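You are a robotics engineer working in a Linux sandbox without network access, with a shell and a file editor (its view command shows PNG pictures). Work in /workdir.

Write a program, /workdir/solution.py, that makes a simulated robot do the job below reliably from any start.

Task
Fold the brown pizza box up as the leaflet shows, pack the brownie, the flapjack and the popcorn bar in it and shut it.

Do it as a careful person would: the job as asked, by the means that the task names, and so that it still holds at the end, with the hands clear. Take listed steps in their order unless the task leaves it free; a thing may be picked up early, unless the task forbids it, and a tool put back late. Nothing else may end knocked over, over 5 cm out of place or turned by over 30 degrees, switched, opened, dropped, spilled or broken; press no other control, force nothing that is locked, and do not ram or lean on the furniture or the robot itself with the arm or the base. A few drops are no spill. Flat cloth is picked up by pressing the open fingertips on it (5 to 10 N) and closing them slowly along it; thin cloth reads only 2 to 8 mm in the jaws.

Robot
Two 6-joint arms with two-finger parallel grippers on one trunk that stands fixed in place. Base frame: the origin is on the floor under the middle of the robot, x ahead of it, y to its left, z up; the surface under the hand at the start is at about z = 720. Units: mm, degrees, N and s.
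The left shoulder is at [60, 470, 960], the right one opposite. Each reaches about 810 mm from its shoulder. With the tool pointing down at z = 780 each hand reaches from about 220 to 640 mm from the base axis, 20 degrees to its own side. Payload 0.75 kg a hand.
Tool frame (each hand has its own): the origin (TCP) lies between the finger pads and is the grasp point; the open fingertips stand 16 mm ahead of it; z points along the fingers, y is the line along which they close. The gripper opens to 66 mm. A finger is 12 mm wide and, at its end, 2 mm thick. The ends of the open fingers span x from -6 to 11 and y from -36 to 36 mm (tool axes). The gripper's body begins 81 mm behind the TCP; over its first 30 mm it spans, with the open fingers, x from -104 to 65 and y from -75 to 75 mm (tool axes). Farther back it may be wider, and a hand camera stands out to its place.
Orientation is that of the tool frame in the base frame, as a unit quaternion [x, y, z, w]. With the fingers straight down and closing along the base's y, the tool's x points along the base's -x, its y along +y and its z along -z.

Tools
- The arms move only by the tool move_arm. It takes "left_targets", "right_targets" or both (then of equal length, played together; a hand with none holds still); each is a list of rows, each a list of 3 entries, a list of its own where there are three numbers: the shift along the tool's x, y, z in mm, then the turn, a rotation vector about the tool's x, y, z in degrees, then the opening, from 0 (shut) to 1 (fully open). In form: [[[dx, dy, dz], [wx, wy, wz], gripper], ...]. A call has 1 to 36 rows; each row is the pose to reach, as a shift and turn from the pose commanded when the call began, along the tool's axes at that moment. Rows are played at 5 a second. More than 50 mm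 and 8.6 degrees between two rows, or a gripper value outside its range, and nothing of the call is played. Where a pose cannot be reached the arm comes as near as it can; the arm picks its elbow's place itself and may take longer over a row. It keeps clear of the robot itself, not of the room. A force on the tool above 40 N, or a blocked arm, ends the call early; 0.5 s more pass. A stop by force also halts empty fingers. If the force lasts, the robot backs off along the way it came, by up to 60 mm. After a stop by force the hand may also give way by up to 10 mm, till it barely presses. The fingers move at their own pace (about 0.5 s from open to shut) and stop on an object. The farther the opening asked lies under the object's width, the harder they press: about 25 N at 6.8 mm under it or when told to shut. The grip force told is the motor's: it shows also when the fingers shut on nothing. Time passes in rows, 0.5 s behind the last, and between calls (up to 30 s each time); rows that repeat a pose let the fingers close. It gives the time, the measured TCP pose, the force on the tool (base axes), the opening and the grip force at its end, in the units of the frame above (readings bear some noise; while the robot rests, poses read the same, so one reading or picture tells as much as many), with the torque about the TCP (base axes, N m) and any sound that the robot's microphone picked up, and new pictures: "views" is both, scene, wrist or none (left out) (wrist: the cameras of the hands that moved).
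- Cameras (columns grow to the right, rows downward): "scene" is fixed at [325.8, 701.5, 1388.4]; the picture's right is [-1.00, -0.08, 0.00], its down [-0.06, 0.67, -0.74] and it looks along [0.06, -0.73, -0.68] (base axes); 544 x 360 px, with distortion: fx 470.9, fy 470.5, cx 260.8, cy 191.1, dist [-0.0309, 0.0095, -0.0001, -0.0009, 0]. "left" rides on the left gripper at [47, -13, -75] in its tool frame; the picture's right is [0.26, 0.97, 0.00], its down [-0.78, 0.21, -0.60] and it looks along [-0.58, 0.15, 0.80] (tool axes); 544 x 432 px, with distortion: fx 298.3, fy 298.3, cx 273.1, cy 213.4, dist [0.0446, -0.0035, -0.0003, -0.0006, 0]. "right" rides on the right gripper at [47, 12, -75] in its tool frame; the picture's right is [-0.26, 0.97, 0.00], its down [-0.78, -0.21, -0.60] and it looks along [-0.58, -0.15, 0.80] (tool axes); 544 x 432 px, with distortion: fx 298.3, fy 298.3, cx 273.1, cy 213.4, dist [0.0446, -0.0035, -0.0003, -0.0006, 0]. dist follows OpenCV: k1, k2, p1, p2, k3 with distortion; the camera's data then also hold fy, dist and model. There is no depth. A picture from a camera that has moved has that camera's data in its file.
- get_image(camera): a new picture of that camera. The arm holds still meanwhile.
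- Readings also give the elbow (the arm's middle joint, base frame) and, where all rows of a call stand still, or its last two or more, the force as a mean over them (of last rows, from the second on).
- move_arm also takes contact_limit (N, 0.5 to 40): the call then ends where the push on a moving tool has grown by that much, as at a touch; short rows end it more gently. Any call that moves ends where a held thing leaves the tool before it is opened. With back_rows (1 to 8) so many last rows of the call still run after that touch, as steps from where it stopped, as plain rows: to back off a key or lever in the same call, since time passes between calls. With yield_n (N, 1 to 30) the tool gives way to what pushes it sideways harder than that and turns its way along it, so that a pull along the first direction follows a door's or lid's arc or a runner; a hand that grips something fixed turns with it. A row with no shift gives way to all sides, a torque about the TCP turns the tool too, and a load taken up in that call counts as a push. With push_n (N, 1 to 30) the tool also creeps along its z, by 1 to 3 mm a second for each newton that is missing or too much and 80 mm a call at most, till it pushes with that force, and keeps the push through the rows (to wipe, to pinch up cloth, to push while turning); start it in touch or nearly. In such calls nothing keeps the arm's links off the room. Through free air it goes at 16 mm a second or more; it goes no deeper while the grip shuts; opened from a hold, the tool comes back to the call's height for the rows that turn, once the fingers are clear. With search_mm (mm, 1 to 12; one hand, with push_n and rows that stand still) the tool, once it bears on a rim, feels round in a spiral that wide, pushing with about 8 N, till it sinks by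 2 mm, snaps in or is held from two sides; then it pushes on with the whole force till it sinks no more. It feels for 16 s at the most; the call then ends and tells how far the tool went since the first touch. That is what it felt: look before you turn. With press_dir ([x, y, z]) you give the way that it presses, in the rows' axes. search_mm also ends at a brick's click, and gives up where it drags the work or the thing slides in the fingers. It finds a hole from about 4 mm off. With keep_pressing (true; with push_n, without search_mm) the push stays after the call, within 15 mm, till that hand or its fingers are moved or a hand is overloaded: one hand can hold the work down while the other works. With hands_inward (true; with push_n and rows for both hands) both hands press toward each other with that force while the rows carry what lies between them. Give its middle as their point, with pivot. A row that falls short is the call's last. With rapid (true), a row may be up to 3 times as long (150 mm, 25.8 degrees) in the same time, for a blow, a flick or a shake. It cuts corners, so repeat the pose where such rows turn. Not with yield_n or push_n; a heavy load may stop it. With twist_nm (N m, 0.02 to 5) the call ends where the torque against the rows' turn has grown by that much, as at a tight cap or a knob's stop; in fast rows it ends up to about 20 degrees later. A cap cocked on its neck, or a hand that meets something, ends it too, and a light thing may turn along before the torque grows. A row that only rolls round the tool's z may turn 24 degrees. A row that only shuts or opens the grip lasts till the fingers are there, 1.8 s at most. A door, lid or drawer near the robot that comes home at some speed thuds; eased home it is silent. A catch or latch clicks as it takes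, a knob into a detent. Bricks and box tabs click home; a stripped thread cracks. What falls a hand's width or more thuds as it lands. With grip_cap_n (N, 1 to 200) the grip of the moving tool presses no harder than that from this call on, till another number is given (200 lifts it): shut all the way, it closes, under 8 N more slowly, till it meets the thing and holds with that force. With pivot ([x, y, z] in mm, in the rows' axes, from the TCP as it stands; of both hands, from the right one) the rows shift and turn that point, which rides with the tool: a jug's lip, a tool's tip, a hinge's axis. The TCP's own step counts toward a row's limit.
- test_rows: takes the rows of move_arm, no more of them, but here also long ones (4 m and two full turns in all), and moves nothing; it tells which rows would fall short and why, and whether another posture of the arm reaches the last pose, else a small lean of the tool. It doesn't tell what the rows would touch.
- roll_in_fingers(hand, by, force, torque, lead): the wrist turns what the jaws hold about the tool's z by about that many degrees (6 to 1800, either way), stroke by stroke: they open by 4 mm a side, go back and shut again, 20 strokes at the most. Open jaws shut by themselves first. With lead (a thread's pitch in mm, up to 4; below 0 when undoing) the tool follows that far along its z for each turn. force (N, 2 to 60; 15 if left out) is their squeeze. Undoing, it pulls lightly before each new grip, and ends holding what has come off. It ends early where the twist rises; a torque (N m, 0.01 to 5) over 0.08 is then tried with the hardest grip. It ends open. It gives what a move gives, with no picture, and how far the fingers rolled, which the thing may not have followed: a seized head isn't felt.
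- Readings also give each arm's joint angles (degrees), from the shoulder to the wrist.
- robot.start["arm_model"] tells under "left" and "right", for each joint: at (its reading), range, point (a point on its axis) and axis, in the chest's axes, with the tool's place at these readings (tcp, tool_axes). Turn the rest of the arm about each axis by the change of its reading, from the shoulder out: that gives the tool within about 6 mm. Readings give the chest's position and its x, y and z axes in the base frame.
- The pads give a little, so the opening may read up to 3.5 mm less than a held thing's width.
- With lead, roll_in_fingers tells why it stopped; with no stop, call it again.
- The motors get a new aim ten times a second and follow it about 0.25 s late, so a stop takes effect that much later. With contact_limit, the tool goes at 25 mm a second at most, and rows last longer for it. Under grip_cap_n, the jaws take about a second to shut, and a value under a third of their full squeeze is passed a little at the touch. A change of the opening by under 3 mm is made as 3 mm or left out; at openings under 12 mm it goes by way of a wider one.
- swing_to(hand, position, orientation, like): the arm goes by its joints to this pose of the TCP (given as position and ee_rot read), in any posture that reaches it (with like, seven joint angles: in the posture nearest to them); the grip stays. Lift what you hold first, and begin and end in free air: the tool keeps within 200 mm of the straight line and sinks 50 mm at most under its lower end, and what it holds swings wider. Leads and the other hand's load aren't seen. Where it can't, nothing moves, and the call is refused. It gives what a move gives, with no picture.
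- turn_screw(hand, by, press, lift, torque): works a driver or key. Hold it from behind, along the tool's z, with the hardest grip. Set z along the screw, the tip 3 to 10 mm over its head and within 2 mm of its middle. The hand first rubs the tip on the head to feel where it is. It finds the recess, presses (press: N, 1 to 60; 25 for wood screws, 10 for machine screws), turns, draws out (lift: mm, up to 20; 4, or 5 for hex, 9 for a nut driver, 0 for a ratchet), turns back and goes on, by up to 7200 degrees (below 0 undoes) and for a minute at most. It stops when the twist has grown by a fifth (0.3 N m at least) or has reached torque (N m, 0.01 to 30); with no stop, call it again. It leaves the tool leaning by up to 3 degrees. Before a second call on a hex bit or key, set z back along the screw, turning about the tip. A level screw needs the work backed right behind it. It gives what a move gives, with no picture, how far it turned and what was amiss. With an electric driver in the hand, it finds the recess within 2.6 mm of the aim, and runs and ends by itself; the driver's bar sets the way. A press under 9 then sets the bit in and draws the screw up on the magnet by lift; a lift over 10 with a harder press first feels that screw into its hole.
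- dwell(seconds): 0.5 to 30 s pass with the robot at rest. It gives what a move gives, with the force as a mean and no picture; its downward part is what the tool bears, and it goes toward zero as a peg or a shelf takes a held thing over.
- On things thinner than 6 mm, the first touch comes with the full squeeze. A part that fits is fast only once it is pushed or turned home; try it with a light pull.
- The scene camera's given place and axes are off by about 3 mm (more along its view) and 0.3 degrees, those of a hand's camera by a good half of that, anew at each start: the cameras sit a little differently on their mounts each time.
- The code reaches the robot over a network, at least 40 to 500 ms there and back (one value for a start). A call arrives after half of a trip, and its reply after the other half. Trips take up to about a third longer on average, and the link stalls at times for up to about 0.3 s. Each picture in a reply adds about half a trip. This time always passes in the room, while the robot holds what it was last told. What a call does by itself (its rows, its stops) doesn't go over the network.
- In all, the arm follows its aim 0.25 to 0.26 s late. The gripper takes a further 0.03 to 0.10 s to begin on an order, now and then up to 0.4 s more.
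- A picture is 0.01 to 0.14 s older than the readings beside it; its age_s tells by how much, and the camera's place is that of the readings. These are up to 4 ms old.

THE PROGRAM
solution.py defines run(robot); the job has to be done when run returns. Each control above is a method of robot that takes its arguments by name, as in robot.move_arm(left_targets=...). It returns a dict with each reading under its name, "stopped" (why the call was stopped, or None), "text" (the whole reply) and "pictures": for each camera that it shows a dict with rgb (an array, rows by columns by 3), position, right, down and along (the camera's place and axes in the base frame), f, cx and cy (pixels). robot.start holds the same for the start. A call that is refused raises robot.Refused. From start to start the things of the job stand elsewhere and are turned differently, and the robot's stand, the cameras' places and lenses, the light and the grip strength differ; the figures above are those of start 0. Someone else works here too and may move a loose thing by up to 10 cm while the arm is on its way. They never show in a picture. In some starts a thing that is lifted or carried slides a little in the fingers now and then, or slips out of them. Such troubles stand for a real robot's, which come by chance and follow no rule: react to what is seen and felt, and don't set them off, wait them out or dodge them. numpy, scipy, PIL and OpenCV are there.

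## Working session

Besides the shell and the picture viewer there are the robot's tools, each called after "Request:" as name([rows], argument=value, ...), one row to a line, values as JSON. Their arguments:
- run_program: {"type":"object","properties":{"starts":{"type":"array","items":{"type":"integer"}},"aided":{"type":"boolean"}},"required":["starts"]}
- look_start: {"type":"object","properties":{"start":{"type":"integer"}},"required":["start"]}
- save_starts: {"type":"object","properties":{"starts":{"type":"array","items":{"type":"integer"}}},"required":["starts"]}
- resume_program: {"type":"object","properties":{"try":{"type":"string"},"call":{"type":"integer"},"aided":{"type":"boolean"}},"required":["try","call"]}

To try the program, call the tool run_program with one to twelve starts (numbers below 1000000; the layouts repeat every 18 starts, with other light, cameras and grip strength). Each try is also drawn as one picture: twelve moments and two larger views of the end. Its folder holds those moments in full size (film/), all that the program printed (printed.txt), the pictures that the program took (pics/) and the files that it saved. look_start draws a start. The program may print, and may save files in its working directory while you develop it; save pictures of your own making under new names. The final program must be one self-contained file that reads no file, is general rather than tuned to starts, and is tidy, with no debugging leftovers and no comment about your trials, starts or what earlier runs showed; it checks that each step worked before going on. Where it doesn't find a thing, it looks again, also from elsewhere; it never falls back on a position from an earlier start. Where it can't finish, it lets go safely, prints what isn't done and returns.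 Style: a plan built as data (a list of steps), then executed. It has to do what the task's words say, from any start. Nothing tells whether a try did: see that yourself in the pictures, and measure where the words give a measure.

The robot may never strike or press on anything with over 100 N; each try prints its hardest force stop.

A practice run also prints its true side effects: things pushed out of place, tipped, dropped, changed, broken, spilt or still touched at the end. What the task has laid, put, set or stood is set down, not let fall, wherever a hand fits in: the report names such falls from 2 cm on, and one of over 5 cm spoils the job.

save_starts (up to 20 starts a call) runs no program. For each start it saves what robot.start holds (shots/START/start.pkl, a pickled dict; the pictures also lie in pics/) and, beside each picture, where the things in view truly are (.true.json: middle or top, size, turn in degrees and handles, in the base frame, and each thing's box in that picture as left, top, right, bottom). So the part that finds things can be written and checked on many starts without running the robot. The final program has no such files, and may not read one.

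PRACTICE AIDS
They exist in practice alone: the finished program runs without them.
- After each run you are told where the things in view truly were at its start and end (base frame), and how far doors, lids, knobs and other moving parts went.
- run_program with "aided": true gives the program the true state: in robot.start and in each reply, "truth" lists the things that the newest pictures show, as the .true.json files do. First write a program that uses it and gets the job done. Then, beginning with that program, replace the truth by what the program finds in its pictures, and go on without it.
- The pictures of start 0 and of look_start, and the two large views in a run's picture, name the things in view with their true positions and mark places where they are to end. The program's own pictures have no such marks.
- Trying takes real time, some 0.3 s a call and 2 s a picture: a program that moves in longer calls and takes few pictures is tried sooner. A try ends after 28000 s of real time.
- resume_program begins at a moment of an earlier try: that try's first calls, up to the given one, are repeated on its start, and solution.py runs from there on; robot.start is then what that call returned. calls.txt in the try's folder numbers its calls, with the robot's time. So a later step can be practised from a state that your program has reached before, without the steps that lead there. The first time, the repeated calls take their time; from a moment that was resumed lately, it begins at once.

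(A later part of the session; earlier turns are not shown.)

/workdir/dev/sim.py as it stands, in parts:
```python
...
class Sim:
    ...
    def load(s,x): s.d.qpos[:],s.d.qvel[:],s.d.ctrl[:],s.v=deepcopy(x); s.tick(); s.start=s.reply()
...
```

```bash
cd /workdir && cat src/p4b_things.py; grep -n "^tray\|^leaflet" runs/035_start84/log.txt; python3 tmp/v.py 035_start84 'left_004*,left_021*,scene_005*,left_000*' 2 1
```

```text
# ------------------------------------------ the bars, the tray, the leaflet

BAR, BAR_FOOT = vec(118, 38, 24), 3.5
BAR_COLOURS = {"brownie": (4.1, 0.10, 0.0), "flapjack": (4.7, 0.21, 0.47), "popcorn bar": (5.0, 0.03, 0.22)}
BAR_NAMES = tuple(BAR_COLOURS)


def rectangle(length, width, height):
    return block((-0.5, 0.5), (-0.5, 0.5), [1])[[0, 1, 3, 2]] * (length, width, height)


def rim(corners):
    return list(zip(corners, np.roll(corners, -1, 0)))


class Pattern:
    """How a thing on the table is known: by straight lines, and by what a view measures at some spots."""

    def __init__(self, lines, spots):
        knots = [np.linspace(a, b, int(np.sqrt(np.linalg.norm(b - a) / 7)) + 1) for a, b in lines]
        self.lines = np.array([pair for line in knots for pair in zip(line, line[1:])])
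        self.spots, self.size = spots, np.linalg.norm(self.lines[..., :2], axis=-1).max()

    def scores(self, views, places, slack):
        signs = self.spots + [(partial(View.evidence, slack=slack), self.lines)] * (slack < 8)
        return sum(place_scores(partial(measure, view), points, places) for view in views for measure, points in signs)

    def find(self, views, middle, reach, swing):
        """Likely places within so many mm and degrees of `middle`, best first, each with its score."""
        step, found = max(reach / 22, 5), []
        places = places_around(middle, reach, swing, step, np.degrees(1.3 * step / self.size))
        for place in best_apart(places, self.scores(views, places, step), (1, 1, np.radians(self.size)), 3 * step, 4):
            for fine in (step / 2.5, step / 6):
                angle = np.degrees(fine / self.size)
                places = places_around(place, 4 * fine, 3.5 * angle, fine, angle)
                scores = self.scores(views, places, fine)
                place = places[scores.argmax()]
            found.append((place, scores.max() / len(self.lines)))
        return sorted(found, key=lambda item: -item[1])

    def outline_support(self, view, place):
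        """From 0 to 1: how surely the view shows all the lines of the thing in this place."""
        points = placed(np.linspace(self.lines[:, 0], self.lines[:, 1], 9, axis=1), place)
        pixels = view.project(np.stack([points, points], 1))
        shown = view.sample(view.clear, pixels[:, 0, ::4]).all(1)
        normals = stroke_normals(pixels)[:, None, None]
        peaks = np.max([view.peaks(pixels + off * normals, np.zeros(len(points), bool), 2) for off in (-2, 0, 2)], 0)
        return peaks[shown].sum() / max(shown.sum(), 0.8 * len(shown))


def on_leaflet(*points):
    """Points given across and up the leaflet's leaning page, in the frame of its stand."""
    return np.array([(across, up * sin(30) - 92, up * cos(30) + 3) for across, up in points])


BAR_TOP = rectangle(*BAR) + BAR_FOOT * Z
BAR_SPOTS = block((-48, -16, 16, 48), (-9, 9), BAR_TOP[:1, 2])
BAR_FACE = block(range(-54, 55, 6), range(-14, 15, 4), BAR_TOP[:1, 2])
ON_TRAY = dict(zip(BAR_NAMES, (-70 * Y, 0 * Y, 70 * Y)))
TRAY_RIM = rectangle(160, 220, 7)
TRAY = Pattern(rim(TRAY_RIM) + [line for shift in ON_TRAY.values() for line in rim(BAR_TOP + shift)],
               [(partial(View.likeness, colour=BAR_COLOURS[name], spread=0.1), BAR_SPOTS[[0, 3, 4, 7]] + shift)
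                for name, shift in ON_TRAY.items()])
PAGE = on_leaflet((-210, -4), (210, -4), (210, 305), (-210, 305))
DRAWINGS = [*product((-152, -51, 48, 152), (138, 220)), (-154, 52), (-26, 48), (126, 44)]
LEAFLET = Pattern(rim(PAGE) + [on_leaflet((-203, up), (203, up)) for up in (94, 183, 273)]
                  + [on_leaflet((across, 94), (across, 273)) for across in (-102, 0, 102)],
                  [(View.browner, np.array([on_leaflet(middle, np.add(middle, beside)) for middle in DRAWINGS
                                            for beside in product((-46, 46), (-28, 28))]))])


def placed(points, place):
    return vec(*place[:2], TABLE_Z) + points @ turn(Z, place[2]).T


class Bar:
    """A bar's frame: the origin in the middle of its foot, the first axis along it."""

    def __init__(self, place, usual_colour, views):
        """Learns the bar's colour from these views."""
        self.put(place)
        pixels = [view.project(placed(BAR_SPOTS, place)) for view in views]
        colours = np.vstack([view.sample(view.colours, at / 2)[view.sample(view.clear, at) > 0]
                             for view, at in zip(views, pixels)] + [usual_colour])
        self.likeness = partial(View.likeness, colour=tuple(np.median(colours, 0)), spread=0.1)
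        self.pattern = Pattern(rim(BAR_TOP), [(self.likeness, BAR_SPOTS)])

    def put(self, place):
        self.place, self.origin, self.axes = place, placed(BAR_FOOT * Z, place), turn(Z, place[2])
        self.top = placed(BAR_TOP, place)

    def to_base(self, point):
        return self.origin + np.asarray(point, float) @ self.axes.T

    def sureness(self, view, place):
        return (self.pattern.outline_support(view, place)
                * min(0.5 + self.likeness(view, placed(BAR_SPOTS, place)).mean(), 1))

    def locate(self, view, reach, sure):
        """Finds the bar within `reach` mm of where it was; tells whether it did."""
        found = [(self.sureness(view, place), score, place)
                 for place, score in self.pattern.find([view], self.place, reach, 90)]
        sureness, _, place = max(found, key=lambda item: item[0] + item[1] / 2)
        if sureness > sure:
            self.put(place)
        return sureness > sure

    def still_there(self, view):
        """Whether a view from close by shows the bar's colour where the bar was."""
        places = places_around(self.place, 42, 0, 2, 1)
        scores = place_scores(partial(self.likeness, view), BAR_FACE, places) / len(BAR_FACE)
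        shift = (places[scores.argmax()] - self.place) @ self.axes
        return scores.max() > 0.03 and abs(shift[0]) < 22 and abs(shift[1]) < 9


8:leaflet [ 696.7 -150.7  -80.8] 1.35
9:tray [232.3  70.  -86. ] 0.15
32:leaflet [ 696.  -145.6  -81.2] 1.61
33:tray [ 215.9   85.9 -100. ] 0.20
40:leaflet [ 697.7 -150.9  -80.9] 1.86
41:tray [198.2  65.  -88.1] 0.25
64:leaflet [ 695.  -146.3  -81.2] 2.02
65:tray [ 216.4   85.9 -102.2] 0.27
72:leaflet [ 697.7 -150.   -81.2] 1.98
73:tray [ 214.1   94.1 -106.5] 0.29
96:leaflet [ 693.2 -145.9  -80.8] 2.60
97:tray [ 213.6   86.8 -102.2] 0.34
104:leaflet [ 696.5 -148.5  -80.4] 2.94
105:tray [ 213.2   85.5 -100.5] 0.43
128:leaflet [ 695.1 -145.2  -80.6] 3.25
129:tray [215.5  85.5 -99.4] 0.42
```

View /workdir/tmp/a.png

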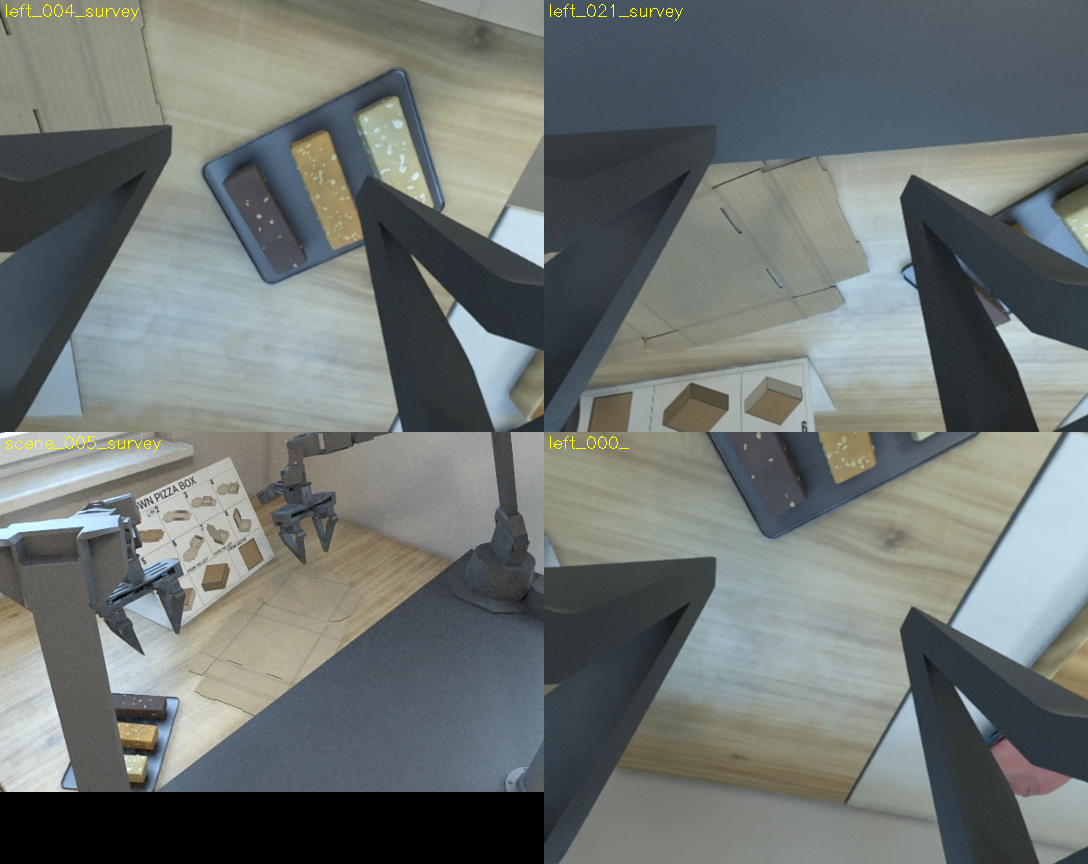

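```bash
cd /workdir && cat tmp/st.py; cat src/p3_view.py; cat tmp/sv.py | head -50; python3 - <<'E'
import pickle
L=[]
f=open('/workdir/runs/035_start84/log.pkl','rb')
x=pickle.load(f)
print(type(x), (x[0] if isinstance(x,list) else x))
E
```

```text
exec(open('/workdir/tmp/base.py').read())
class R: start=pickle.load(open('/workdir/shots/2/start.pkl','rb'))
def job_at(d,job=None):
    job=job or Job(R); tr=job.rig.tracker; tr.state,tr.spread,tr.mounts=d['track']; job.room=Room.__new__(Room); job.room.spared=0; vars(job.room).update(d['room'])
    for h,a in job.rig.arms.items(): a.droop,a.sense,a.command,a.joints,a.most_force,p=d['arms'][h]; a.pose=Pose(**p)
    job.bars.update({k:Bar(*b,[]) for k,b in d['bars'].items()}); return job
# ----------------------------------------------------------------- pictures

TIP = vec(3.5, 0, 16.7)


def block(xs, ys, zs):
    return np.array([(x, y, z) for x in xs for y in ys for z in zs], float)


def finger_shape(sign, opening):
    sections = (((-1.5, 9), (0, 2), 16), ((-24, 21), (5, 27), -38), ((-30, 21), (5, 27), -72))
    return np.vstack([block(xs, [sign * (opening / 2 + y) for y in ys], [z]) for xs, ys, z in sections])


def hand_shapes(opening):
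    """Convex pieces of a hand in its tool frame, the two fingers first."""
    return [finger_shape(1, opening), finger_shape(-1, opening), block((-40, 24), (-76, 76), (-72, -100)),
            block((-50, 22), (-26, 26), (-100, -215)), block((-112, -45), (-24, 24), (-92, -145)),
            block((20, 66), (-24, 24), (-68, -98))]


class View:
    """One picture with its camera's place, and how strongly lines show in it."""

    def __init__(self, name, reply):
        picture = reply["pictures"][name]
        self.name, self.rgb = name, np.asarray(picture["rgb"], np.uint8)
        self.lens = np.array([[picture["f"], 0, picture["cx"]],
                              [0, picture.get("fy", picture["f"]), picture["cy"]], [0, 0, 1]])
        self.distortion = np.array(picture.get("dist", np.zeros(5)), float)
        self.eye = np.array(picture["position"], float)
        self.axes = spin(rotvec(np.column_stack([picture[key] for key in ("right", "down", "along")])))
        self.joints = {hand: read_joints(reply, hand) for hand in HANDS}
        self.opening = {hand: reply[hand + "_grip_width"] for hand in HANDS}
        pos, rot = forward(name, self.joints[name]) if name in HANDS else (np.zeros(3), np.eye(3))
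        self.mount = (self.eye - pos) @ rot, rot.T @ self.axes
        self.clear, self.charts = np.ones(self.rgb.shape[:2], np.uint8), {}
        self.filter()

    def filter(self):
        red, green, blue = np.log(self.rgb.astype(np.float32) + 8).transpose(2, 0, 1)
        light = (red + green + blue) / 3
        self.colours = cv2.blur(np.dstack([light, red - green, green - blue]), (5, 5))[::2, ::2].copy()
        slopes = []
        for channel, blur, least in ((light, 1.1, 2e-3), (green - blue, 1.6, 7e-4), (red - green, 1.6, 5e-4)):
            down, across = np.gradient(cv2.GaussianBlur(channel, (0, 0), blur))
            noise = max(1.5 * min(np.median(abs(across)), np.median(abs(down))), least)
            slopes.append((across / noise, down / noise))
        self.slopes = [np.dstack(part).astype(np.float32) for part in zip(*slopes)]
        self.bends = []
        for blur in (1.6, 3.2):
            down, across = np.gradient(cv2.GaussianBlur(light, (0, 0), blur))
            bend = np.dstack([np.gradient(across, axis=1), np.gradient(across, axis=0), np.gradient(down, axis=0)])
            self.bends.append((bend * blur ** 2 / 0.003).astype(np.float32))

    def project(self, points):
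        local = (points - self.eye) @ self.axes
        x, y = np.moveaxis(local[..., :2] / np.maximum(local[..., 2:], 1.0), -1, 0)
        k1, k2, p1, p2 = self.distortion[:4]
        r = np.minimum(x * x + y * y, 2.5)
        gain = 1 + k1 * r + k2 * r * r + np.clip(2 * (p1 * y + p2 * x), -0.01, 0.01)
        return np.stack([x * gain + p2 * r, y * gain + p1 * r], -1) * self.lens.diagonal()[:2] + self.lens[:2, 2]

    def cover(self, shapes):
        """Marks the pixels as unusable that these convex shapes may hide."""
        self.clear[:] = 1
        for shape in shapes:
            depth = (shape - self.eye) @ self.axes[:, 2] - 8
            ahead = depth > 0
            cuts = [a + (b - a) * da / (da - db) for a, da in zip(shape[ahead], depth[ahead])
                    for b, db in zip(shape[~ahead], depth[~ahead])]
            if ahead.any():
                pixels = np.clip(self.project(np.array([*shape[ahead], *cuts])), -2e4, 2e4)
                cv2.fillConvexPoly(self.clear, cv2.convexHull(pixels.astype(np.int32)), 0)
        self.clear = cv2.erode(self.clear, np.ones((11, 11), np.uint8), borderValue=0)

    @staticmethod
    def sample(image, pixels):
        flat = pixels.reshape(-1, 2).astype(np.float32)
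        grid = np.resize(flat, (len(flat) // 512 + 1, 512, 2))
        values = cv2.remap(image, grid, None, cv2.INTER_LINEAR).reshape(-1, *image.shape[2:])
        return values[:len(flat)].reshape(pixels.shape[:-1] + image.shape[2:])

    def strength(self, pixels, dark):
        """How far strokes (..., rim, sample, 2) stand out of the noise; nan where they are covered."""
        along = pixels[..., 0, -1, :] - pixels[..., 0, 0, :]
        ny, nx = np.moveaxis(unit(along) * (1, -1), -1, 0)
        across, down = (self.sample(slope, pixels).mean(-2) for slope in self.slopes)
        step = np.linalg.norm(across * nx[..., None, None] + down * ny[..., None, None], axis=-1)
        fine, coarse = (self.sample(bend, pixels[..., 0, :, :]).mean(-2) for bend in self.bends)
        share = np.clip(np.linalg.norm(along, axis=-1) / 12 - 0.7, 0, 1)[..., None]
        valley = ((fine + share * (coarse - fine)) * np.stack([nx * nx, 2 * nx * ny, ny * ny], -1)).sum(-1)
        usable = self.sample(self.clear, pixels[..., 0, ::4, :]).all(-1)
        return np.where(usable, np.where(dark, np.maximum(valley, 0), np.sqrt(step).mean(-1) ** 2), np.nan)

    def offsets(self, pixels, dark, reach):
        """For each stroke its normal, the way along that to the line in the picture, and a weight."""
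        normal = stroke_normals(pixels)
        ways = np.linspace(-1, 1, 41) * np.maximum(2.5 * reach, 4)[:, None]
        shifted = pixels[:, None] + (ways[..., None] * normal[:, None])[:, :, None, None]
        level = self.strength(shifted, dark[:, None])
        before, here, after = level[:, :-2], level[:, 1:-1], level[:, 2:]
        merit = np.where((here >= before) & (here > after), conviction(here) * here ** 0.25, 0)
        best = (merit * np.exp(-0.5 * (ways[:, 1:-1] / np.maximum(1.3 * reach, 2)[:, None]) ** 2)).argmax(1)
        rows = np.arange(len(best))
        a, b, c = before[rows, best], here[rows, best], after[rows, best]
        way = ways[rows, best + 1] + (ways[:, 1] - ways[:, 0]) * 0.5 * (a - c) / (a - 2 * b + c - 1e-9)
        found = merit[rows, best] > 0
        return normal, np.where(found, way, 0), np.where(found, conviction(b), 0)

    def peaks(self, pixels, dark, strictness=1):
        """From 0 to 1: how surely a line lies right on each stroke."""
        ways = vec(-5, -3.5, 3.5, 5, -1, 0, 1)[:, None] * stroke_normals(pixels)[:, None]
        level = np.nan_to_num(self.strength(pixels[:, None] + ways[:, :, None, None], dark[:, None]))
        return conviction(np.maximum(level[:, 4:].max(1) - 0.5 * level[:, :4].mean(1), 0) / strictness)

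    def chart(self, tolerance):
        """For twelve directions, at half size: how much likelier a line runs near a pixel than around it."""
        if 0 not in self.charts:
            small = cv2.resize(np.dstack([*self.slopes, self.bends[0]]), None, fx=0.5, fy=0.5)
            layers = []
            for nx, ny in ((-sin(angle), cos(angle)) for angle in range(0, 180, 15)):
                brush = cv2.warpAffine(np.ones((1, 7), np.float32), np.array([[ny, nx, 3 - 3 * ny], [-nx, ny, 3 + 3 * nx]]), (7, 7))
                mix = block_diag(np.kron([[nx], [ny]], np.eye(3)), [[nx * nx], [2 * nx * ny], [ny * ny]])
                lines = cv2.filter2D(small @ mix.astype(np.float32), -1, brush / brush.sum())
                level = np.maximum(np.sqrt((lines * lines) @ np.float32([1, 1, 1, 0])), lines[..., 3])
                layers.append(conviction(np.maximum(level - 0.7 * cv2.blur(level, (7, 7)), 0) * 1.3))
            self.charts[0] = np.array(layers) * self.clear[::2, ::2]
        if tolerance not in self.charts:
            size, clear = 2 * tolerance - 1, self.clear[::2, ::2].astype(np.float32)
            near = [cv2.GaussianBlur(cv2.dilate(layer, np.ones((size, size))), (0, 0), 0.3 + 0.4 * tolerance) * clear
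                    for layer in self.charts[0]]
            around = cv2.blur(clear, (41, 41)) + 1e-3
            self.charts[tolerance] = np.array([(layer - cv2.blur(layer, (41, 41)) / around - 0.1) * clear for layer in near])
        return self.charts[tolerance]

    def evidence(self, ends, slack):
        """What the chart says for short lines (..., 2, 3), which may lie off by `slack` mm."""
        pixels = self.project(ends).astype(np.float32)
        scale = self.lens[0, 0] / np.linalg.norm(ends.reshape(-1, 3)[::7] - self.eye, axis=1).mean()
        chart = self.chart(int(np.clip(round(0.5 + slack * scale / 2), 1, 5)))
        along, middle = pixels[..., 1, :] - pixels[..., 0, :], (pixels[..., 1, :] + pixels[..., 0, :] + 1) / 4
        direction = np.round(np.arctan2(along[..., 1], along[..., 0]) * 12 / np.pi).astype(int) % 12
        column, row = (np.clip(middle[..., k], 0, chart.shape[2 - k] - 1).astype(int) for k in (0, 1))
        return chart[direction, row, column]

    def likeness(self, points, colour, spread):
        """Above zero where the picture has about this colour: its light, redness and yellowness, as logarithms."""
        if colour not in self.charts:
            misfit = (((self.colours - colour) / (spread * vec(5.5, 1, 1.45))) ** 2).sum(2)
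            self.charts[colour] = ((np.exp(-0.5 * misfit) - 0.25) * self.clear[::2, ::2]).astype(np.float32)
        return self.sample(self.charts[colour], self.project(points) / 2)

    def browner(self, pairs):
        """Above zero where the first point of a pair shows darker and warmer than the second."""
        pixels = self.project(pairs)
        brown = self.sample(self.colours @ np.float32([-2, 6, 5]), pixels / 2)
        return (np.clip(brown[..., 0] - brown[..., 1], -0.3, 1) - 0.25) * self.sample(self.clear, pixels).all(-1)


def stroke_normals(pixels):
    return unit(pixels[:, 0, -1] - pixels[:, 0, 0])[:, ::-1] * (-1, 1)


def conviction(strength):
    return strength ** 3 / (strength ** 3 + 2.5 ** 3)


# survey + bar finding on the logged views of a run
exec(open('/workdir/dev/replay.py').read().split("def one")[0]); np.set_printoptions(precision=0)
def one(d):
    R=loadall(d+'/log.pkl'); L=loadall(d+'/looks.pkl'); tr=Tracker(L[0]['mounts']); t=time.process_time()
    vs=look_views(d,R,dict(base=2,calls=[3,4]),tr); ok=tr.locate(vs[:1],{},10,blank_candidates(vs[0])); f=lambda vs:'%.2f'%np.divide(*tr.support(vs).sum(1)); o=f'{d[-2:]} {ok} {f(vs[:1])}'
    for l in L:
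        if l['tag']=='survey': v=look_views(d,R,l,tr); o+=f" {tr.locate(v,{},.1)*1}:{f(v)}"; last=l
    o+=f' d{abs(tr.state-last["post"][0]).max():.1f} {time.process_time()-t:.1f}s'; C=[]
    for l in L[4:]:
        for n in l['calls']:
            c,p=[*R[n]['pictures'].items()][0]; T={t['name']:t for t in R[n].get('truth',[])}
            if c in HANDS and 'flapjack' in T: w=vec(*T['flapjack']['centre'])-p['position']; C.append((unit(w)@p['along']-unit(w)[2],n,l))
    C.sort(key=lambda c:-c[0]); V=[tr.prepare(vs[1])]+[look_views(d,R,dict(l,calls=[n]),tr)[0] for _,n,l in C[:1]]
    T=L[0]['things']['flapjack']; tray=TRAY.find(V[:1],vec(*T['centre'][:2],T['yaw']),40,10)[0][0]; o=d[-2:]
    for v in V:
        o+=' | '
        for n in BAR_NAMES:
            b=Bar(vec(*placed(ON_TRAY[n],tray)[:2],tray[2]),V[:1]); p=b.place; F=[(np.hypot(*(q-p)[:2]),b.sureness(v,q)) for m in(p,p+(130,0,0),p-(0,130,0)) for q,s in b.pattern.find([v],m,110,90)]
            o+=f" {max([s for e,s in F if e<15]+[0]):.2f}/{max([s for e,s in F if e>40]+[0]):.2f}v{v.sample(v.clear,v.project(placed(BAR_SPOTS,p))).sum()}"
    return o
import multiprocessing as mp
for r in mp.Pool(2).imap(one,sorted(glob.glob('/workdir/runs/026_start*'))): print(r)
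<class 'dict'> {'stopped': None, 'text': 'time: 0.0\nleft_position: [451.8, 320.2, 972.1]\nleft_ee_rot: [0.0, 1.0, 0.004, -0.01]\nleft_wrist_force: [0.6, 0.4, 0.0]\nleft_torque: [-0.01, -0.03, -0.01]\nleft_grip_width: 66.0\nleft_gripper_force: 0.1\nleft_joint angles: [20.9, 14.2, 0.0, 88.3, 0.0, 78.9, 20.8]\nleft_elbow: [181.9, 423.0, 1235.9]\nright_position: [285.4, -29.7, 923.3]\nright_ee_rot: [-0.004, 1.0, -0.01, -0.005]\nright_wrist_force: [0.4, 0.3, -0.3]\nright_torque: [-0.03, 0.04, 0.03]\nright_grip_width: 66.0\nright_gripper_force: 0.0\nright_joint angles: [62.9, 31.1, 0.0, 71.1, 0.0, 79.1, 62.4]\nright_elbow: [154.0, -286.9, 1186.1]\nchest position: [-0.1, 0.0, 960.2]\nchest axes: [[1.0, 0.0, 0.0], [0.0, 1.0, 0.0], [0.0, 0.0, 1.0]]', 'time': 0.0, 'left_position': [451.8, 320.2, 972.1], 'left_ee_rot': [0.0, 1.0, 0.004, -0.01], 'left_wrist_force': [0.6, 0.4, 0.0], 'left_torque': [-0.01, -0.03, -0.01], 'left_grip_width': 66.0, 'left_gripper_force': 0.1, 'left_joint angles': [20.9, 14.2, 0.0, 88.3, 0.0, 78.9, 20.8], 'left_elbow': [181.9, 423.0, 1235.9], 'right_position': [285.4, -29.7, 923.3], 'right_ee_rot': [-0.004, 1.0, -0.01, -0.005], 'right_wrist_force': [0.4, 0.3, -0.3], 'right_torque': [-0.03, 0.04, 0.03], 'right_grip_width': 66.0, 'right_gripper_force': 0.0, 'right_joint angles': [62.9, 31.1, 0.0, 71.1, 0.0, 79.1, 62.4], 'right_elbow': [154.0, -286.9, 1186.1], 'chest position': [-0.1, 0.0, 960.2], 'chest axes': [[1.0, 0.0, 0.0], [0.0, 1.0, 0.0], [0.0, 0.0, 1.0]], 'truth': [{'name': 'brown pizza box', 'centre': [366.0, -72.0, 721.0], 'size': [173.0, 183.0, 3.0], 'yaw': -162.0, 'tilt': 0, 'foot_top_z': [720.0, 723.0]}, {'name': 'brownie', 'centre': [421.0, 251.0, 736.0], 'size': [118.0, 38.0, 24.0], 'yaw': 42.0, 'tilt': 0, 'foot_top_z': [724.0, 748.0]}, {'name':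 'brown pizza box inside', 'top': [366.0, -74.0, 723.0], 'size': [146.0, 146.0], 'yaw': -162.0}, {'name': 'flapjack', 'centre': [376.0, 305.0, 736.0], 'size': [118.0, 38.0, 24.0], 'yaw': 38.0, 'tilt': 0, 'foot_top_z': [724.0, 748.0]}, {'name': 'popcorn bar', 'centre': [332.0, 358.0, 736.0], 'size': [118.0, 38.0, 24.0], 'yaw': 41.0, 'tilt': 0, 'foot_top_z': [724.0, 748.0]}, {'name': 'brown pizza box right front ear', 'centre': [224.0, 6.0, 721.0], 'handles': [[221.0, 28.0, 721.0]], 'moves': 'turns', 'axis': [0.95, 0.31, 0.0], 'pivot': [232.0, -23.0, 721.0], 'now': -0.0, 'shut_open': [90.0, 0.0]}, {'name': 'brown pizza box right side', 'centre': [260.0, -106.0, 721.0], 'moves': 'turns', 'axis': [-0.31, 0.95, 0.0], 'pivot': [284.0, -99.0, 721.0], 'now': 0.0, 'shut_open': [90.0, 0.0]}, {'name': 'brown pizza box front wall', 'centre': [330.0, 39.0, 721.0], 'moves': 'turns', 'axis': [0.95, 0.31, 0.0], 'pivot': [338.0, 15.0, 721.0], 'now': -0.0, 'shut_open': [90.0, 0.0]}, {'name': 'brown pizza box wall top', 'centre': [322.0, 65.0, 721.0], 'moves': 'turns', 'axis': [0.95, 0.31, 0.0], 'pivot': [323.0, 62.0, 721.0], 'now': -0.0, 'shut_open': [90.0, 0.0]}, {'name': 'brown pizza box inner wall', 'centre': [313.0, 91.0, 721.0], 'handles': [[308.0, 107.0, 721.0]], 'moves': 'turns', 'axis': [0.95, 0.31, 0.0], 'pivot': [321.0, 68.0, 721.0], 'now': 0.0, 'shut_open': [90.0, 0.0]}, {'name': 'small baking tray', 'centre': [376.0, 305.0, 723.0], 'size': [160.0, 220.0, 7.0], 'yaw': 40.0, 'tilt': 0, 'foot_top_z': [720.0, 727.0]}, {'name': 'brown pizza box left front ear', 'centre': [435.0, 74.0, 721.0], 'handles': [[419.0, 92.0, 721.0]], 'moves': 'turns', 'axis': [0.95, 0.31, 0.0], 'pivot': [445.0, 46.0, 721.0], 'now': -0.0, 'shut_open': [90.0, 0.0]}, {'name': 'brown pizza box right back ear',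 'centre': [296.0, -216.0, 721.0], 'handles': [[306.0, -235.0, 721.0]], 'moves': 'turns', 'axis': [-0.95, -0.31, 0.0], 'pivot': [287.0, -190.0, 721.0], 'now': 0.0, 'shut_open': [90.0, 0.0]}, {'name': 'brown pizza box left side', 'centre': [472.0, -38.0, 721.0], 'moves': 'turns', 'axis': [0.31, -0.95, 0.0], 'pivot': [448.0, -45.0, 721.0], 'now': 0.0, 'shut_open': [90.0, 0.0]}, {'name': 'brown pizza box back wall', 'centre': [402.0, -183.0, 721.0], 'moves': 'turns', 'axis': [-0.95, -0.31, 0.0], 'pivot': [394.0, -159.0, 721.0], 'now': -0.0, 'shut_open': [90.0, 0.0]}, {'name': 'brown pizza box left back ear', 'centre': [507.0, -148.0, 721.0], 'handles': [[504.0, -171.0, 721.0]], 'moves': 'turns', 'axis': [-0.95, -0.31, 0.0], 'pivot': [499.0, -122.0, 721.0], 'now': 0.0, 'shut_open': [90.0, 0.0]}], 'pictures': {'scene': {'position': array([-199. ,  546.1, 1428.6]), 'right': array([-0.7162, -0.6979,  0.    ]), 'down': array([-0.4227,  0.4338, -0.7957]), 'along': array([ 0.5553, -0.5699, -0.6057]), 'f': 489.9, 'cx': 260.8, 'cy': 191.1, 'fy': 489.3, 'dist': array([-0.0309,  0.0095, -0.0001, -0.0009,  0.    ]), 'model': 'radial', 'age_s': 0.119, 'rgb': None, 'n': 0}, 'right': {'position': array([238.4, -16.2, 999.3]), 'right': array([ 0.2488,  0.9683, -0.0227]), 'down': array([ 0.7831, -0.1874,  0.593 ]), 'along': array([ 0.57  , -0.1653, -0.8049]), 'f': 298.3, 'cx': 273.1, 'cy': 213.4, 'fy': 298.3, 'dist': array([ 0.0446, -0.0035, -0.0003, -0.0006,  0.    ]), 'model': 'radial', 'age_s': 0.112, 'rgb': None, 'n': 0}, 'left': {'position': array([ 407.1,  306.3, 1048.3]), 'right': array([-0.2552,  0.9669,  0.012 ]), 'down': array([0.7881, 0.2008, 0.5818]), 'along': array([ 0.5601,  0.1579, -0.8132]), 'f': 298.3, 'cx': 273.1, 'cy': 213.4, 'fy': 298.3, 'dist': array([ 0.0446, -0.0035,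 -0.0003, -0.0006,  0.    ]), 'model': 'radial', 'age_s': 0.106, 'rgb': None, 'n': 0}}, 'arm_model': {'left': {'at': [20.91, 14.16, 0.01, 88.3, 0.03, 78.88, 20.81], 'range': [[-175.0, 175.0], [-104.0, 70.0], [0.0, 0.0], [2.0, 178.0], [-175.0, 175.0], [-105.0, 126.0], [-175.0, 175.0]], 'point': [[60.0, 470.0, -48.1], [60.0, 470.0, 0.0], [60.0, 470.0, 0.0], [182.5, 423.2, 276.3], [364.9, 353.5, 233.2], [456.1, 318.7, 211.6], [453.8, 319.5, 106.9]], 'axis': [[0.0, 0.0, -1.0], [0.3569, 0.9341, 0.0], [0.0, 0.0, 0.0], [0.3569, 0.9341, 0.0], [-0.9121, 0.3485, 0.2158], [0.3568, 0.9342, -0.0005], [0.0221, -0.0078, 0.9997]], 'slides': [False, False, False, False, False, False, False], 'tcp': [451.8, 320.2, 11.9], 'tool_axes': [[-0.9998, 0.0008, 0.0213], [0.001, 1.0, 0.0078], [-0.0213, 0.0078, -0.9997]]}, 'right': {'at': [62.87, 31.09, 0.0, 71.08, 0.05, 79.14, 62.42], 'range': [[-175.0, 175.0], [-104.0, 70.0], [0.0, 0.0], [2.0, 178.0], [-175.0, 175.0], [-105.0, 126.0], [-175.0, 175.0]], 'point': [[60.0, -470.0, -48.0], [60.0, -470.0, 0.0], [60.0, -470.0, 0.0], [153.9, -286.8, 226.2], [243.0, -112.7, 184.0], [287.6, -25.7, 163.0], [286.4, -27.8, 58.2]], 'axis': [[0.0, 0.0, 1.0], [-0.89, 0.4559, 0.0], [0.0, 0.0, 0.0], [-0.89, 0.4559, 0.0], [0.4457, 0.87, -0.2107], [-0.8899, 0.4561, 0.0008], [-0.0111, -0.0199, -0.9997]], 'slides': [False, False, False, False, False, False, False], 'tcp': [285.4, -29.7, -36.7], 'tool_axes': [[-0.9999, -0.0069, 0.0105], [-0.0071, 0.9998, -0.0199], [-0.0103, -0.0199, -0.9997]]}}, 'tag': '', 'n': 0, 'want': {}, 'track': None}
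```

```bash
cd /workdir && cat tmp/base.py; sed -n 1,60p dev/replay.py; grep -n "def place_scores" -A22 src/p4_track.py; grep -n "def prepare" -B2 -A22 src/p4_track.py; ls runs | wc -l; ls runs | sed 's/_.*//' | uniq -c | tail -14
```

```text
import glob,pickle,sys,time
sys.path.insert(0,'/workdir/tmp')
for f in sorted(glob.glob('/workdir/src/p*.py')): exec(compile(open(f).read(),f,'exec'))
from mont import mont
np.set_printoptions(precision=2,suppress=True,linewidth=220)
def loadall(p):
    L=[]
    with open(p,'rb') as f:
        while 1:
            try: L.append(pickle.load(f))
            except EOFError: return L
CEN={'front wall':(0,-116.2),'wall top':(0,-144.2),'right side':(111.1,0),'left side':(-111.1,0),'inner wall':(0,-171.5),'back wall':(0,116.3),'lid':(0,227.4),'':(0,0),'left front ear':(-111,-117.6),'right front ear':(111,-117.6),'left back ear':(-111,115.85),'right back ear':(111,115.85)}
def flat_truth(things):
    T={t['name'][16:]:t for t in things if t['name'].startswith('brown p')}
    a=np.array([complex(*CEN[k]) for k in CEN if k in T]); b=np.array([complex(*T[k]['centre'][:2]) for k in CEN if k in T])
    yaw=np.angle(((b-b.mean())*np.conj(a-a.mean())).sum()); t=b.mean()-a.mean()*np.exp(1j*yaw); return vec(t.real,t.imag,np.degrees(yaw)%360)
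def overlay(tr,v,box=None,sc=1):
    im=cv2.resize((255*(v.rgb[...,::-1]/255)**.75).astype('uint8'),None,fx=sc,fy=sc,interpolation=cv2.INTER_CUBIC); ch,m,px,dark=tr.strokes_in(v,box or tr.box)
    if len(ch):
        for p,c in zip(px,v.peaks(px,dark)): cv2.line(im,*(((p[0,[2,-3]]+.5)*sc-.5)*16).astype(int).tolist(),(0,int(255*c),int(255*(1-c))),1,cv2.LINE_AA,4)
    return im
def rundir(n): return sorted(glob.glob(f'/workdir/runs/{n}*'))[-1]
def withpics(d,r):
    for c,p in r['pictures'].items(): p['rgb']=cv2.imread(glob.glob(f"{d}/{c}_{r['n']:03d}_*.jpg")[0])[...,::-1]
    return r
def tracker_at(r):
    t=Tracker(r['track'][2]); t.state=r['track'][0].copy(); t.spread=r['track'][1].astype(float); return t
# replay.py RUNGLOB [from to] : own tracking over the logged looks; prints looks that differ from the truth
exec(open('/workdir/tmp/base.py').read()); import os; np.set_printoptions(precision=1); cv2.setNumThreads(1)
exec(os.environ.get('X',''))
ABB=lambda n:''.join(w[0] for w in n.split()).upper() if ' ' in n else n
SH={'front wall':'front','wall top':'top','inner wall':'inner','back wall':'back','lid':'lid','lid flap':'flap','right side':'near side','right front ear':'near front ear','right back ear':'near back ear','right lid wing':'near wing','left side':'far side','left front ear':'far front ear','left back ear':'far back ear','left lid wing':'far wing'}
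def look_views(d,R,l,tr): return [tr.prepare(View([*R[n]['pictures']][0],{**R[l['base']],**withpics(d,R[n])})) for n in l['calls']]
def one(d):
    R=loadall(d+'/log.pkl'); L=loadall(d+'/looks.pkl'); a,b=map(int,sys.argv[2:4]) if len(sys.argv)>3 else (0,len(L)); out=[d[-12:]]; tr=Tracker(L[0]['mounts']); tr.state,tr.spread=[x.copy() for x in L[a]['prior']]; S=[]; ims=[]
    for k in range(a,b):
        l=L[k]; t=time.process_time()
        if k and abs(l['prior'][0][:3]-L[k-1]['post'][0][:3]).max()>.01: tr.state[:3]=l['prior'][0][:3]
        rg=dict(l['ranges'])
        for n in list(rg):
            if n.endswith('side') and rg[n][1]>100: rg.update({n[:-4]+e+' ear':(-45,3) for e in('front','back')})
            if n=='front': rg={h:(0,100) for h in Lock.HINGES}
        vs=look_views(d,R,l,tr); fit=tr.locate(vs,rg,l['slid']); t=time.process_time()-t; B=tr.box
        fresh={SH[x['name'][16:]]:x['now'] for n in l['calls'] for x in R[n].get('truth',[]) if x['name'][16:] in SH}
        e=B.state[:3]-l['box']-l['bias']; bad={n:(B[n],x) for n,x in fresh.items() if abs(B[n]-x)>(5 if n in rg else 9) and n not in('top','inner')}
        if 'top' in fresh and 'inner' in fresh and abs(B['top']+B['inner']-fresh['top']-fresh['inner'])>5: bad['ti']=B['top']+B['inner'],fresh['top']+fresh['inner']
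        lost=np.linalg.norm(e*(1,1,2))>4.5; S.append((fit,t,lost,bool(bad),np.linalg.norm(e[:2])))
        if lost or bad or fit<.55 or len(sys.argv)>3:
            sp=tr.support(vs,B,np.array([p.name in rg for p in PANELS])) if rg else np.zeros(0)
            out.append(f"{k} {l['tag']} {''.join(v.name[0] for v in vs)} fit{fit:.2f} e{e} "+' '.join(f"{ABB(n)}{'*'*(n in rg)} {x:.0f}/{y:.0f}" for n,(x,y) in bad.items())+(f' p{sp.mean():.2f}/{len(sp)}' if len(sp) else ''))
        if len(sys.argv)>3: ims+=[overlay(tr,v) for v in vs]
        if lost: tr.state,tr.spread=[x.copy() for x in l['post']]
        if lost or bad: tr.state[:Box.SIZE]=tr.box.folded(fresh).state
    if ims: mont(ims,'/workdir/tmp/a.png',3,1)
    S=np.array(S); out[0]+=f' n{len(S)} fit {np.percentile(S[:,0],[2,10,50])*100} t{S[:,1].mean():.1f} lost{S[:,2].sum():.0f} bad{S[:,3].sum():.0f} e{np.median(S[:,4]):.1f}'
    return '\n  '.join(out)
if __name__=='__main__':
    import multiprocessing as mp
    for r in mp.Pool(2).imap(one,sorted(glob.glob(f'/workdir/runs/{sys.argv[1]}'))): print(r,flush=True)
257:def place_scores(measure, points, places):
258-    """The sum of a measure over a thing's points, with the thing in each place on the table."""
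259-    scores = np.zeros(len(places))
260-    for yaw in np.unique(places[:, 2]):
261-        which = places[:, 2] == yaw
262-        origins = places[which] * (1, 1, 0) + TABLE_Z * Z
263-        scores[which] = measure(origins.reshape(-1, *[1] * (points.ndim - 1), 3) + points @ turn(Z, yaw).T).sum(1)
264-    return scores
265-
266-
267-def best_apart(places, scores, weights, apart, count):
268-    picked, scores = [], scores.copy()
269-    for _ in range(count):
270-        picked.append(places[scores.argmax()])
271-        scores[np.linalg.norm((places - picked[-1]) * weights, axis=1) < apart] = -np.inf
272-    return picked
273-
274-
275-def blank_candidates(view):
276-    """The flat blank in its likeliest places, from its creases and edges in a plan of the table."""
277-    scale, half = 2.5, 200
278-    centre = view.eye + view.axes[:, 2] * (TABLE_Z + CARD - view.eye[2]) / view.axes[2, 2]
279-    grid = np.dstack([*np.meshgrid(*[np.arange(-half, half) * scale] * 2), np.zeros((2 * half, 2 * half))])
99-        return view.eye, np.hstack([per_degree, np.diag(looseness)])
100-
101:    def prepare(self, view, screens=()):
102-        self.aim(view, self.state, np.zeros(6))
103-        shapes = [PLATFORM_BLOCK, *screens]
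104-        for hand in HANDS:
105-            pieces = arm_shapes(hand, self.true_joints(hand, view.joints[hand]), view.opening[hand])
106-            shapes += pieces[:2] if hand == view.name else pieces
107-        view.cover(shapes)
108-        return view
109-
110-    @staticmethod
111-    def strokes_in(view, box, panels=None):
112-        """The strokes that the view shows: their numbers, middles and pixels, and which are dark lines."""
113-        rims, dark = STROKES.seen_from(box, view.eye)
114-        chosen = np.arange(len(dark)) if panels is None else np.flatnonzero(panels[STROKES.panel])
115-        points = STROKES.place(box, rims, chosen)
116-        pixels, middles = view.project(points), points[:, 0].mean(1)
117-        shown = view.sample(view.clear, pixels[:, 0, ::4]).all(1) & ((middles - view.eye) @ view.axes[:, 2] > 30)
118-        shown &= np.linalg.norm(pixels[:, 0, -1] - pixels[:, 0, 0], axis=1) > 2.5
119-        shown[shown] = ~box.hides(view.eye, middles[shown])
120-        return chosen[shown], middles[shown], pixels[shown], dark[chosen[shown]]
121-
122-    @staticmethod
123-    def box_rates(box, chosen, middles, rates):
119
      1 022
      8 023
      6 024
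      5 025
      8 026
     12 027
     12 028
      1 029
      1 030
      1 031
      1 032
     12 033
     12 034
     12 035
```

```bash
cd /workdir && bash tmp/o.sh 035_start77; bash tmp/o.sh 035_start89; sed -n 420,520p src/p7_fold.py
```

```text
== 035_start77 02:41  #0 Drag [279 -133 200 ]||FS=6|Drag [277 -129 201 ]||FS=17|FS=92 FFE=-29 FBE=-29 #1 Carry [386 -169 170 ]||NS=17|NS=91 NFE=-37/-28 NBE=-29 #2 Carry [313 -169 188 ]|Ear|FBE=92 #3 Carry [373 -168 176 ] NFE=-28|NFE=-28|NBE=91 #4 Carry [349 -152 183 ]|Ear|FFE=87 #5 Carry [381 -170 171 ]|Ear|NFE=91 #6 top=7|Carry [349 -169 175 ]||top=9|top=13/15|Carry [274 -111 195 ]|Lock|Carry [274 -111 195 ]|Lock|Carry [274 -111 195 ]|Lock|Carry [274 -112 195 ]|Lock|Carry [275 -112 195 ]|Lock|Lock top=60/96 inner=55/13 FS=88|Lock FS=85|Lock FS=81|Carry [280 -111 192 ] FS=77/74|Lock FS=77/74|FAILED 6 every try has failed|END t896 cpu114|

== 035_start89 02:46  #0 ||FS=5|FS=16|Drag [352 -214 195 ]|Side|FS=84|FS=95 FFE=2/-41 FBE=-17/-41 #1 Carry [389 -228 176 ] FS=101/95|FS=101/95||FS=95|Carry [387 -228 175 ]|||Carry [390 -229 176 ] FS=103/95|FS=103/95|NS=18|Carry [339 -169 206 ]|Side|NS=86 NFE=-6/-10 NBE=-10 #2 FS=93 FBE=92 #3 Carry [377 -234 176 ] FS=100/92|FS=100/92|NBE=93 FS=93 #4 Carry [351 -177 207 ]|Ear|FFE=92 #5 Ear|Carry [394 -216 171 ]|Ear|NFE=79|NFE=97 #6 top=5 FFE=95/98|Carry [336 -154 207 ]||top=13/9|Lock|Carry [347 -113 213 ]|Lock|Carry [347 -113 212 ]|Lock|347 ! row 2 (left hand): at 40 N|Carry [333 -96 213 ]|Lock|373 ! row 4 (left hand): at 40 N|389 ! row 3 (left hand): at 40 N|404 ! row 3 (left hand): at 40 N|419 ! row 2 (left hand): at 45 N|FAILED 6 every try has failed|END t1042 cpu104|
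        return Pin(hand, [(u, 45) for u in (0, 35, -35)])

    def done(self, job):
        self.latched = job.rig.clicks > 0
        return self.latched

    def ranges(self, box):
        return {name: (89, 90) if self.latched else (0, 98) for name in self.HINGES}

    def choices(self, box):
        for pitch, u, flip in product((0, 12, -12), (0, 20, -20), (90, -90)):
            yield "left", (u, hand_rot(flip, pitch), np.interp(self.least_ease, (0.1, 0.5), (10, 26)))

    def pose(self, box, u, rot, angles, depth, lean):
        """The inner finger lies this deep on the inner wall, the outer one near the front wall."""
        stage, slope = box.folded(dict(zip(self.HINGES, angles))), sum(angles)
        face = max(slope, 80)
        tip = stage.on_panel("inner", u, INNER_EDGE, -CARD / 2) - depth * vec(0, -cos(face), sin(face))
        across, inward = vec(0, cos(lean), sin(lean)), vec(0, sin(angles[0]), cos(angles[0]))
        backing = (tip - stage.on_panel("front", u, -WALL_V, -CARD / 2)) @ inward / (across @ inward)
        opening = min(backing + np.interp(angles[0], (50, 70), (20, 2)), np.interp(slope, (80, 135), (0, 60)))
        push = np.interp(slope, (50, 150, 210, 250), (3, 3, 5, 0)) * vec(0, sin(np.clip(slope, 80, 150)), cos(slope))
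        return Pose.at(box, tip - (opening / 2 + 2 * (slope < 140)) * across, turn(X, lean) @ rot, opening, push)

    def poses(self, box, u, rot, first_lean):
        start = [box[name] for name in self.HINGES]
        depth = np.clip(box.on_panel("inner", u, INNER_EDGE)[2] - 4, 4, 16)
        poses = [self.pose(box, u, rot, angles, depth,
                           np.interp(angles.sum(), (80, 140, 175, 235), (first_lean, 42, 36, 0)))
                 for angles in between(np.maximum([start, *self.ARC], start), 7)]
        poses += [self.pose(box, u, rot, angles, 6, lean) for *angles, lean in self.TUCK]
        before = poses[0].but(-12 * box.axes[:, 1], push=(0, 0, 0))
        return [before.but(60 * Z, opening=FULL_OPEN), before] + poses

    def perform(self, job, hand, how):
        rig = job.rig
        above, before, *way = self.poses(job.box, *how)
        low, *tuck, seat = way[-len(self.TUCK):]
        rig.move({hand: [above.but(opening=before.opening)] * 3 + [before]}, pace=15, free=True, grip_cap_n=200)
        arc = way[:-len(self.TUCK)]
        for part in (arc[:-8], arc[-8:-6], arc[-6:-4], arc[-4:]):
            rig.move({hand: part}, pace=6)
            if rig.measured(hand).pos[2] > rig.arms[hand].pose.pos[2] + 13:
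                break
        else:
            rig.move({holder: release[:1] for holder, release in job.release.items()})
            if self.tuck(rig, hand, low, [pose.but(2.5 * Z) for pose in tuck]):
                self.seat(rig, hand, tuck[-1].but(2 * Z), seat, job.box.axes[:, 1])
        last = rig.arms[hand].pose.but(opening=max(rig.arms[hand].pose.opening, 22), push=(0, 0, 0))
        self.latched = rig.clicks > 0
        job.finish(hand, [last] * 2 + [raised(hand, last, 110), raised(hand, last.but(opening=FULL_OPEN), 140)],
                   self.ranges(job.box))

    @staticmethod
    def tuck(rig, hand, low, way):
        """Closes the jaws on the double wall; tells whether they have it."""
        for _ in range(4):
            rig.move({hand: [low.but(push=-5 * Z)]}, pace=5, hold=2)
            lack = np.clip((rig.measured(hand).pos - low.pos)[2], -3, 9)
            rig.move({hand: [low.but(push=-(5 + lack) * Z)]}, hold=10)
            rig.move({hand: [pose.but(opening=max(pose.opening - 12, 0)) for pose in way]}, pace=2, hold=2)
            if rig.measured(hand).opening < 13:
                break
        return rig.measured(hand).opening > 4.5

    @staticmethod
    def seat(rig, hand, tight, seated, backward):
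        """Shut on the double wall, the hand rolls so that the inner finger works the tabs down till they click."""
        for push in (14, 24, 24, 28, 14, 28, 28, 28):
            rig.move({hand: [tight.but(0, 0, -4 * backward)] * 3 + [seated.but(0, 0, -4 * backward - push * Z)]},
                     pace=2, hold=push // 3)
            if rig.clicks:
                break
            rig.move({hand: [seated.but(opening=0), seated.but(opening=14), tight.but(-Z, 14)]}, pace=6)


class Square(Manoeuvre):
    """Both fingertips press the locked double wall down square."""
    wants_room, pressed = False, False

    def done(self, job):
        return self.pressed or self.tries < 5

    def choices(self, box):
        for lean, hand, closing in product((0, 15), HANDS, (0, 180)):
            yield hand, (hand_rot(closing, lean, OWN_SIDE[hand]),)

    def poses(self, box, rot):
        down = Pose.at(box, vec(0, 4 - WALL_V, WALL + CARD), rot, FULL_OPEN)
        return [down.but(70 * Z), down.but(12 * Z), down]

    def perform(self, job, hand, how):
        above, near, down = self.poses(job.box, *how)
        job.rig.move({hand: [near]}, pace=15, free=True)
        job.rig.move({hand: [down, down.but(push=-20 * Z)]}, pace=6, hold=4)
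        self.pressed = True
        job.finish(hand, [down, above], {})


class Prise(Manoeuvre):
    """The fingers take a standing wing lightly and bend the lid up, so that a finger can get under it."""
```

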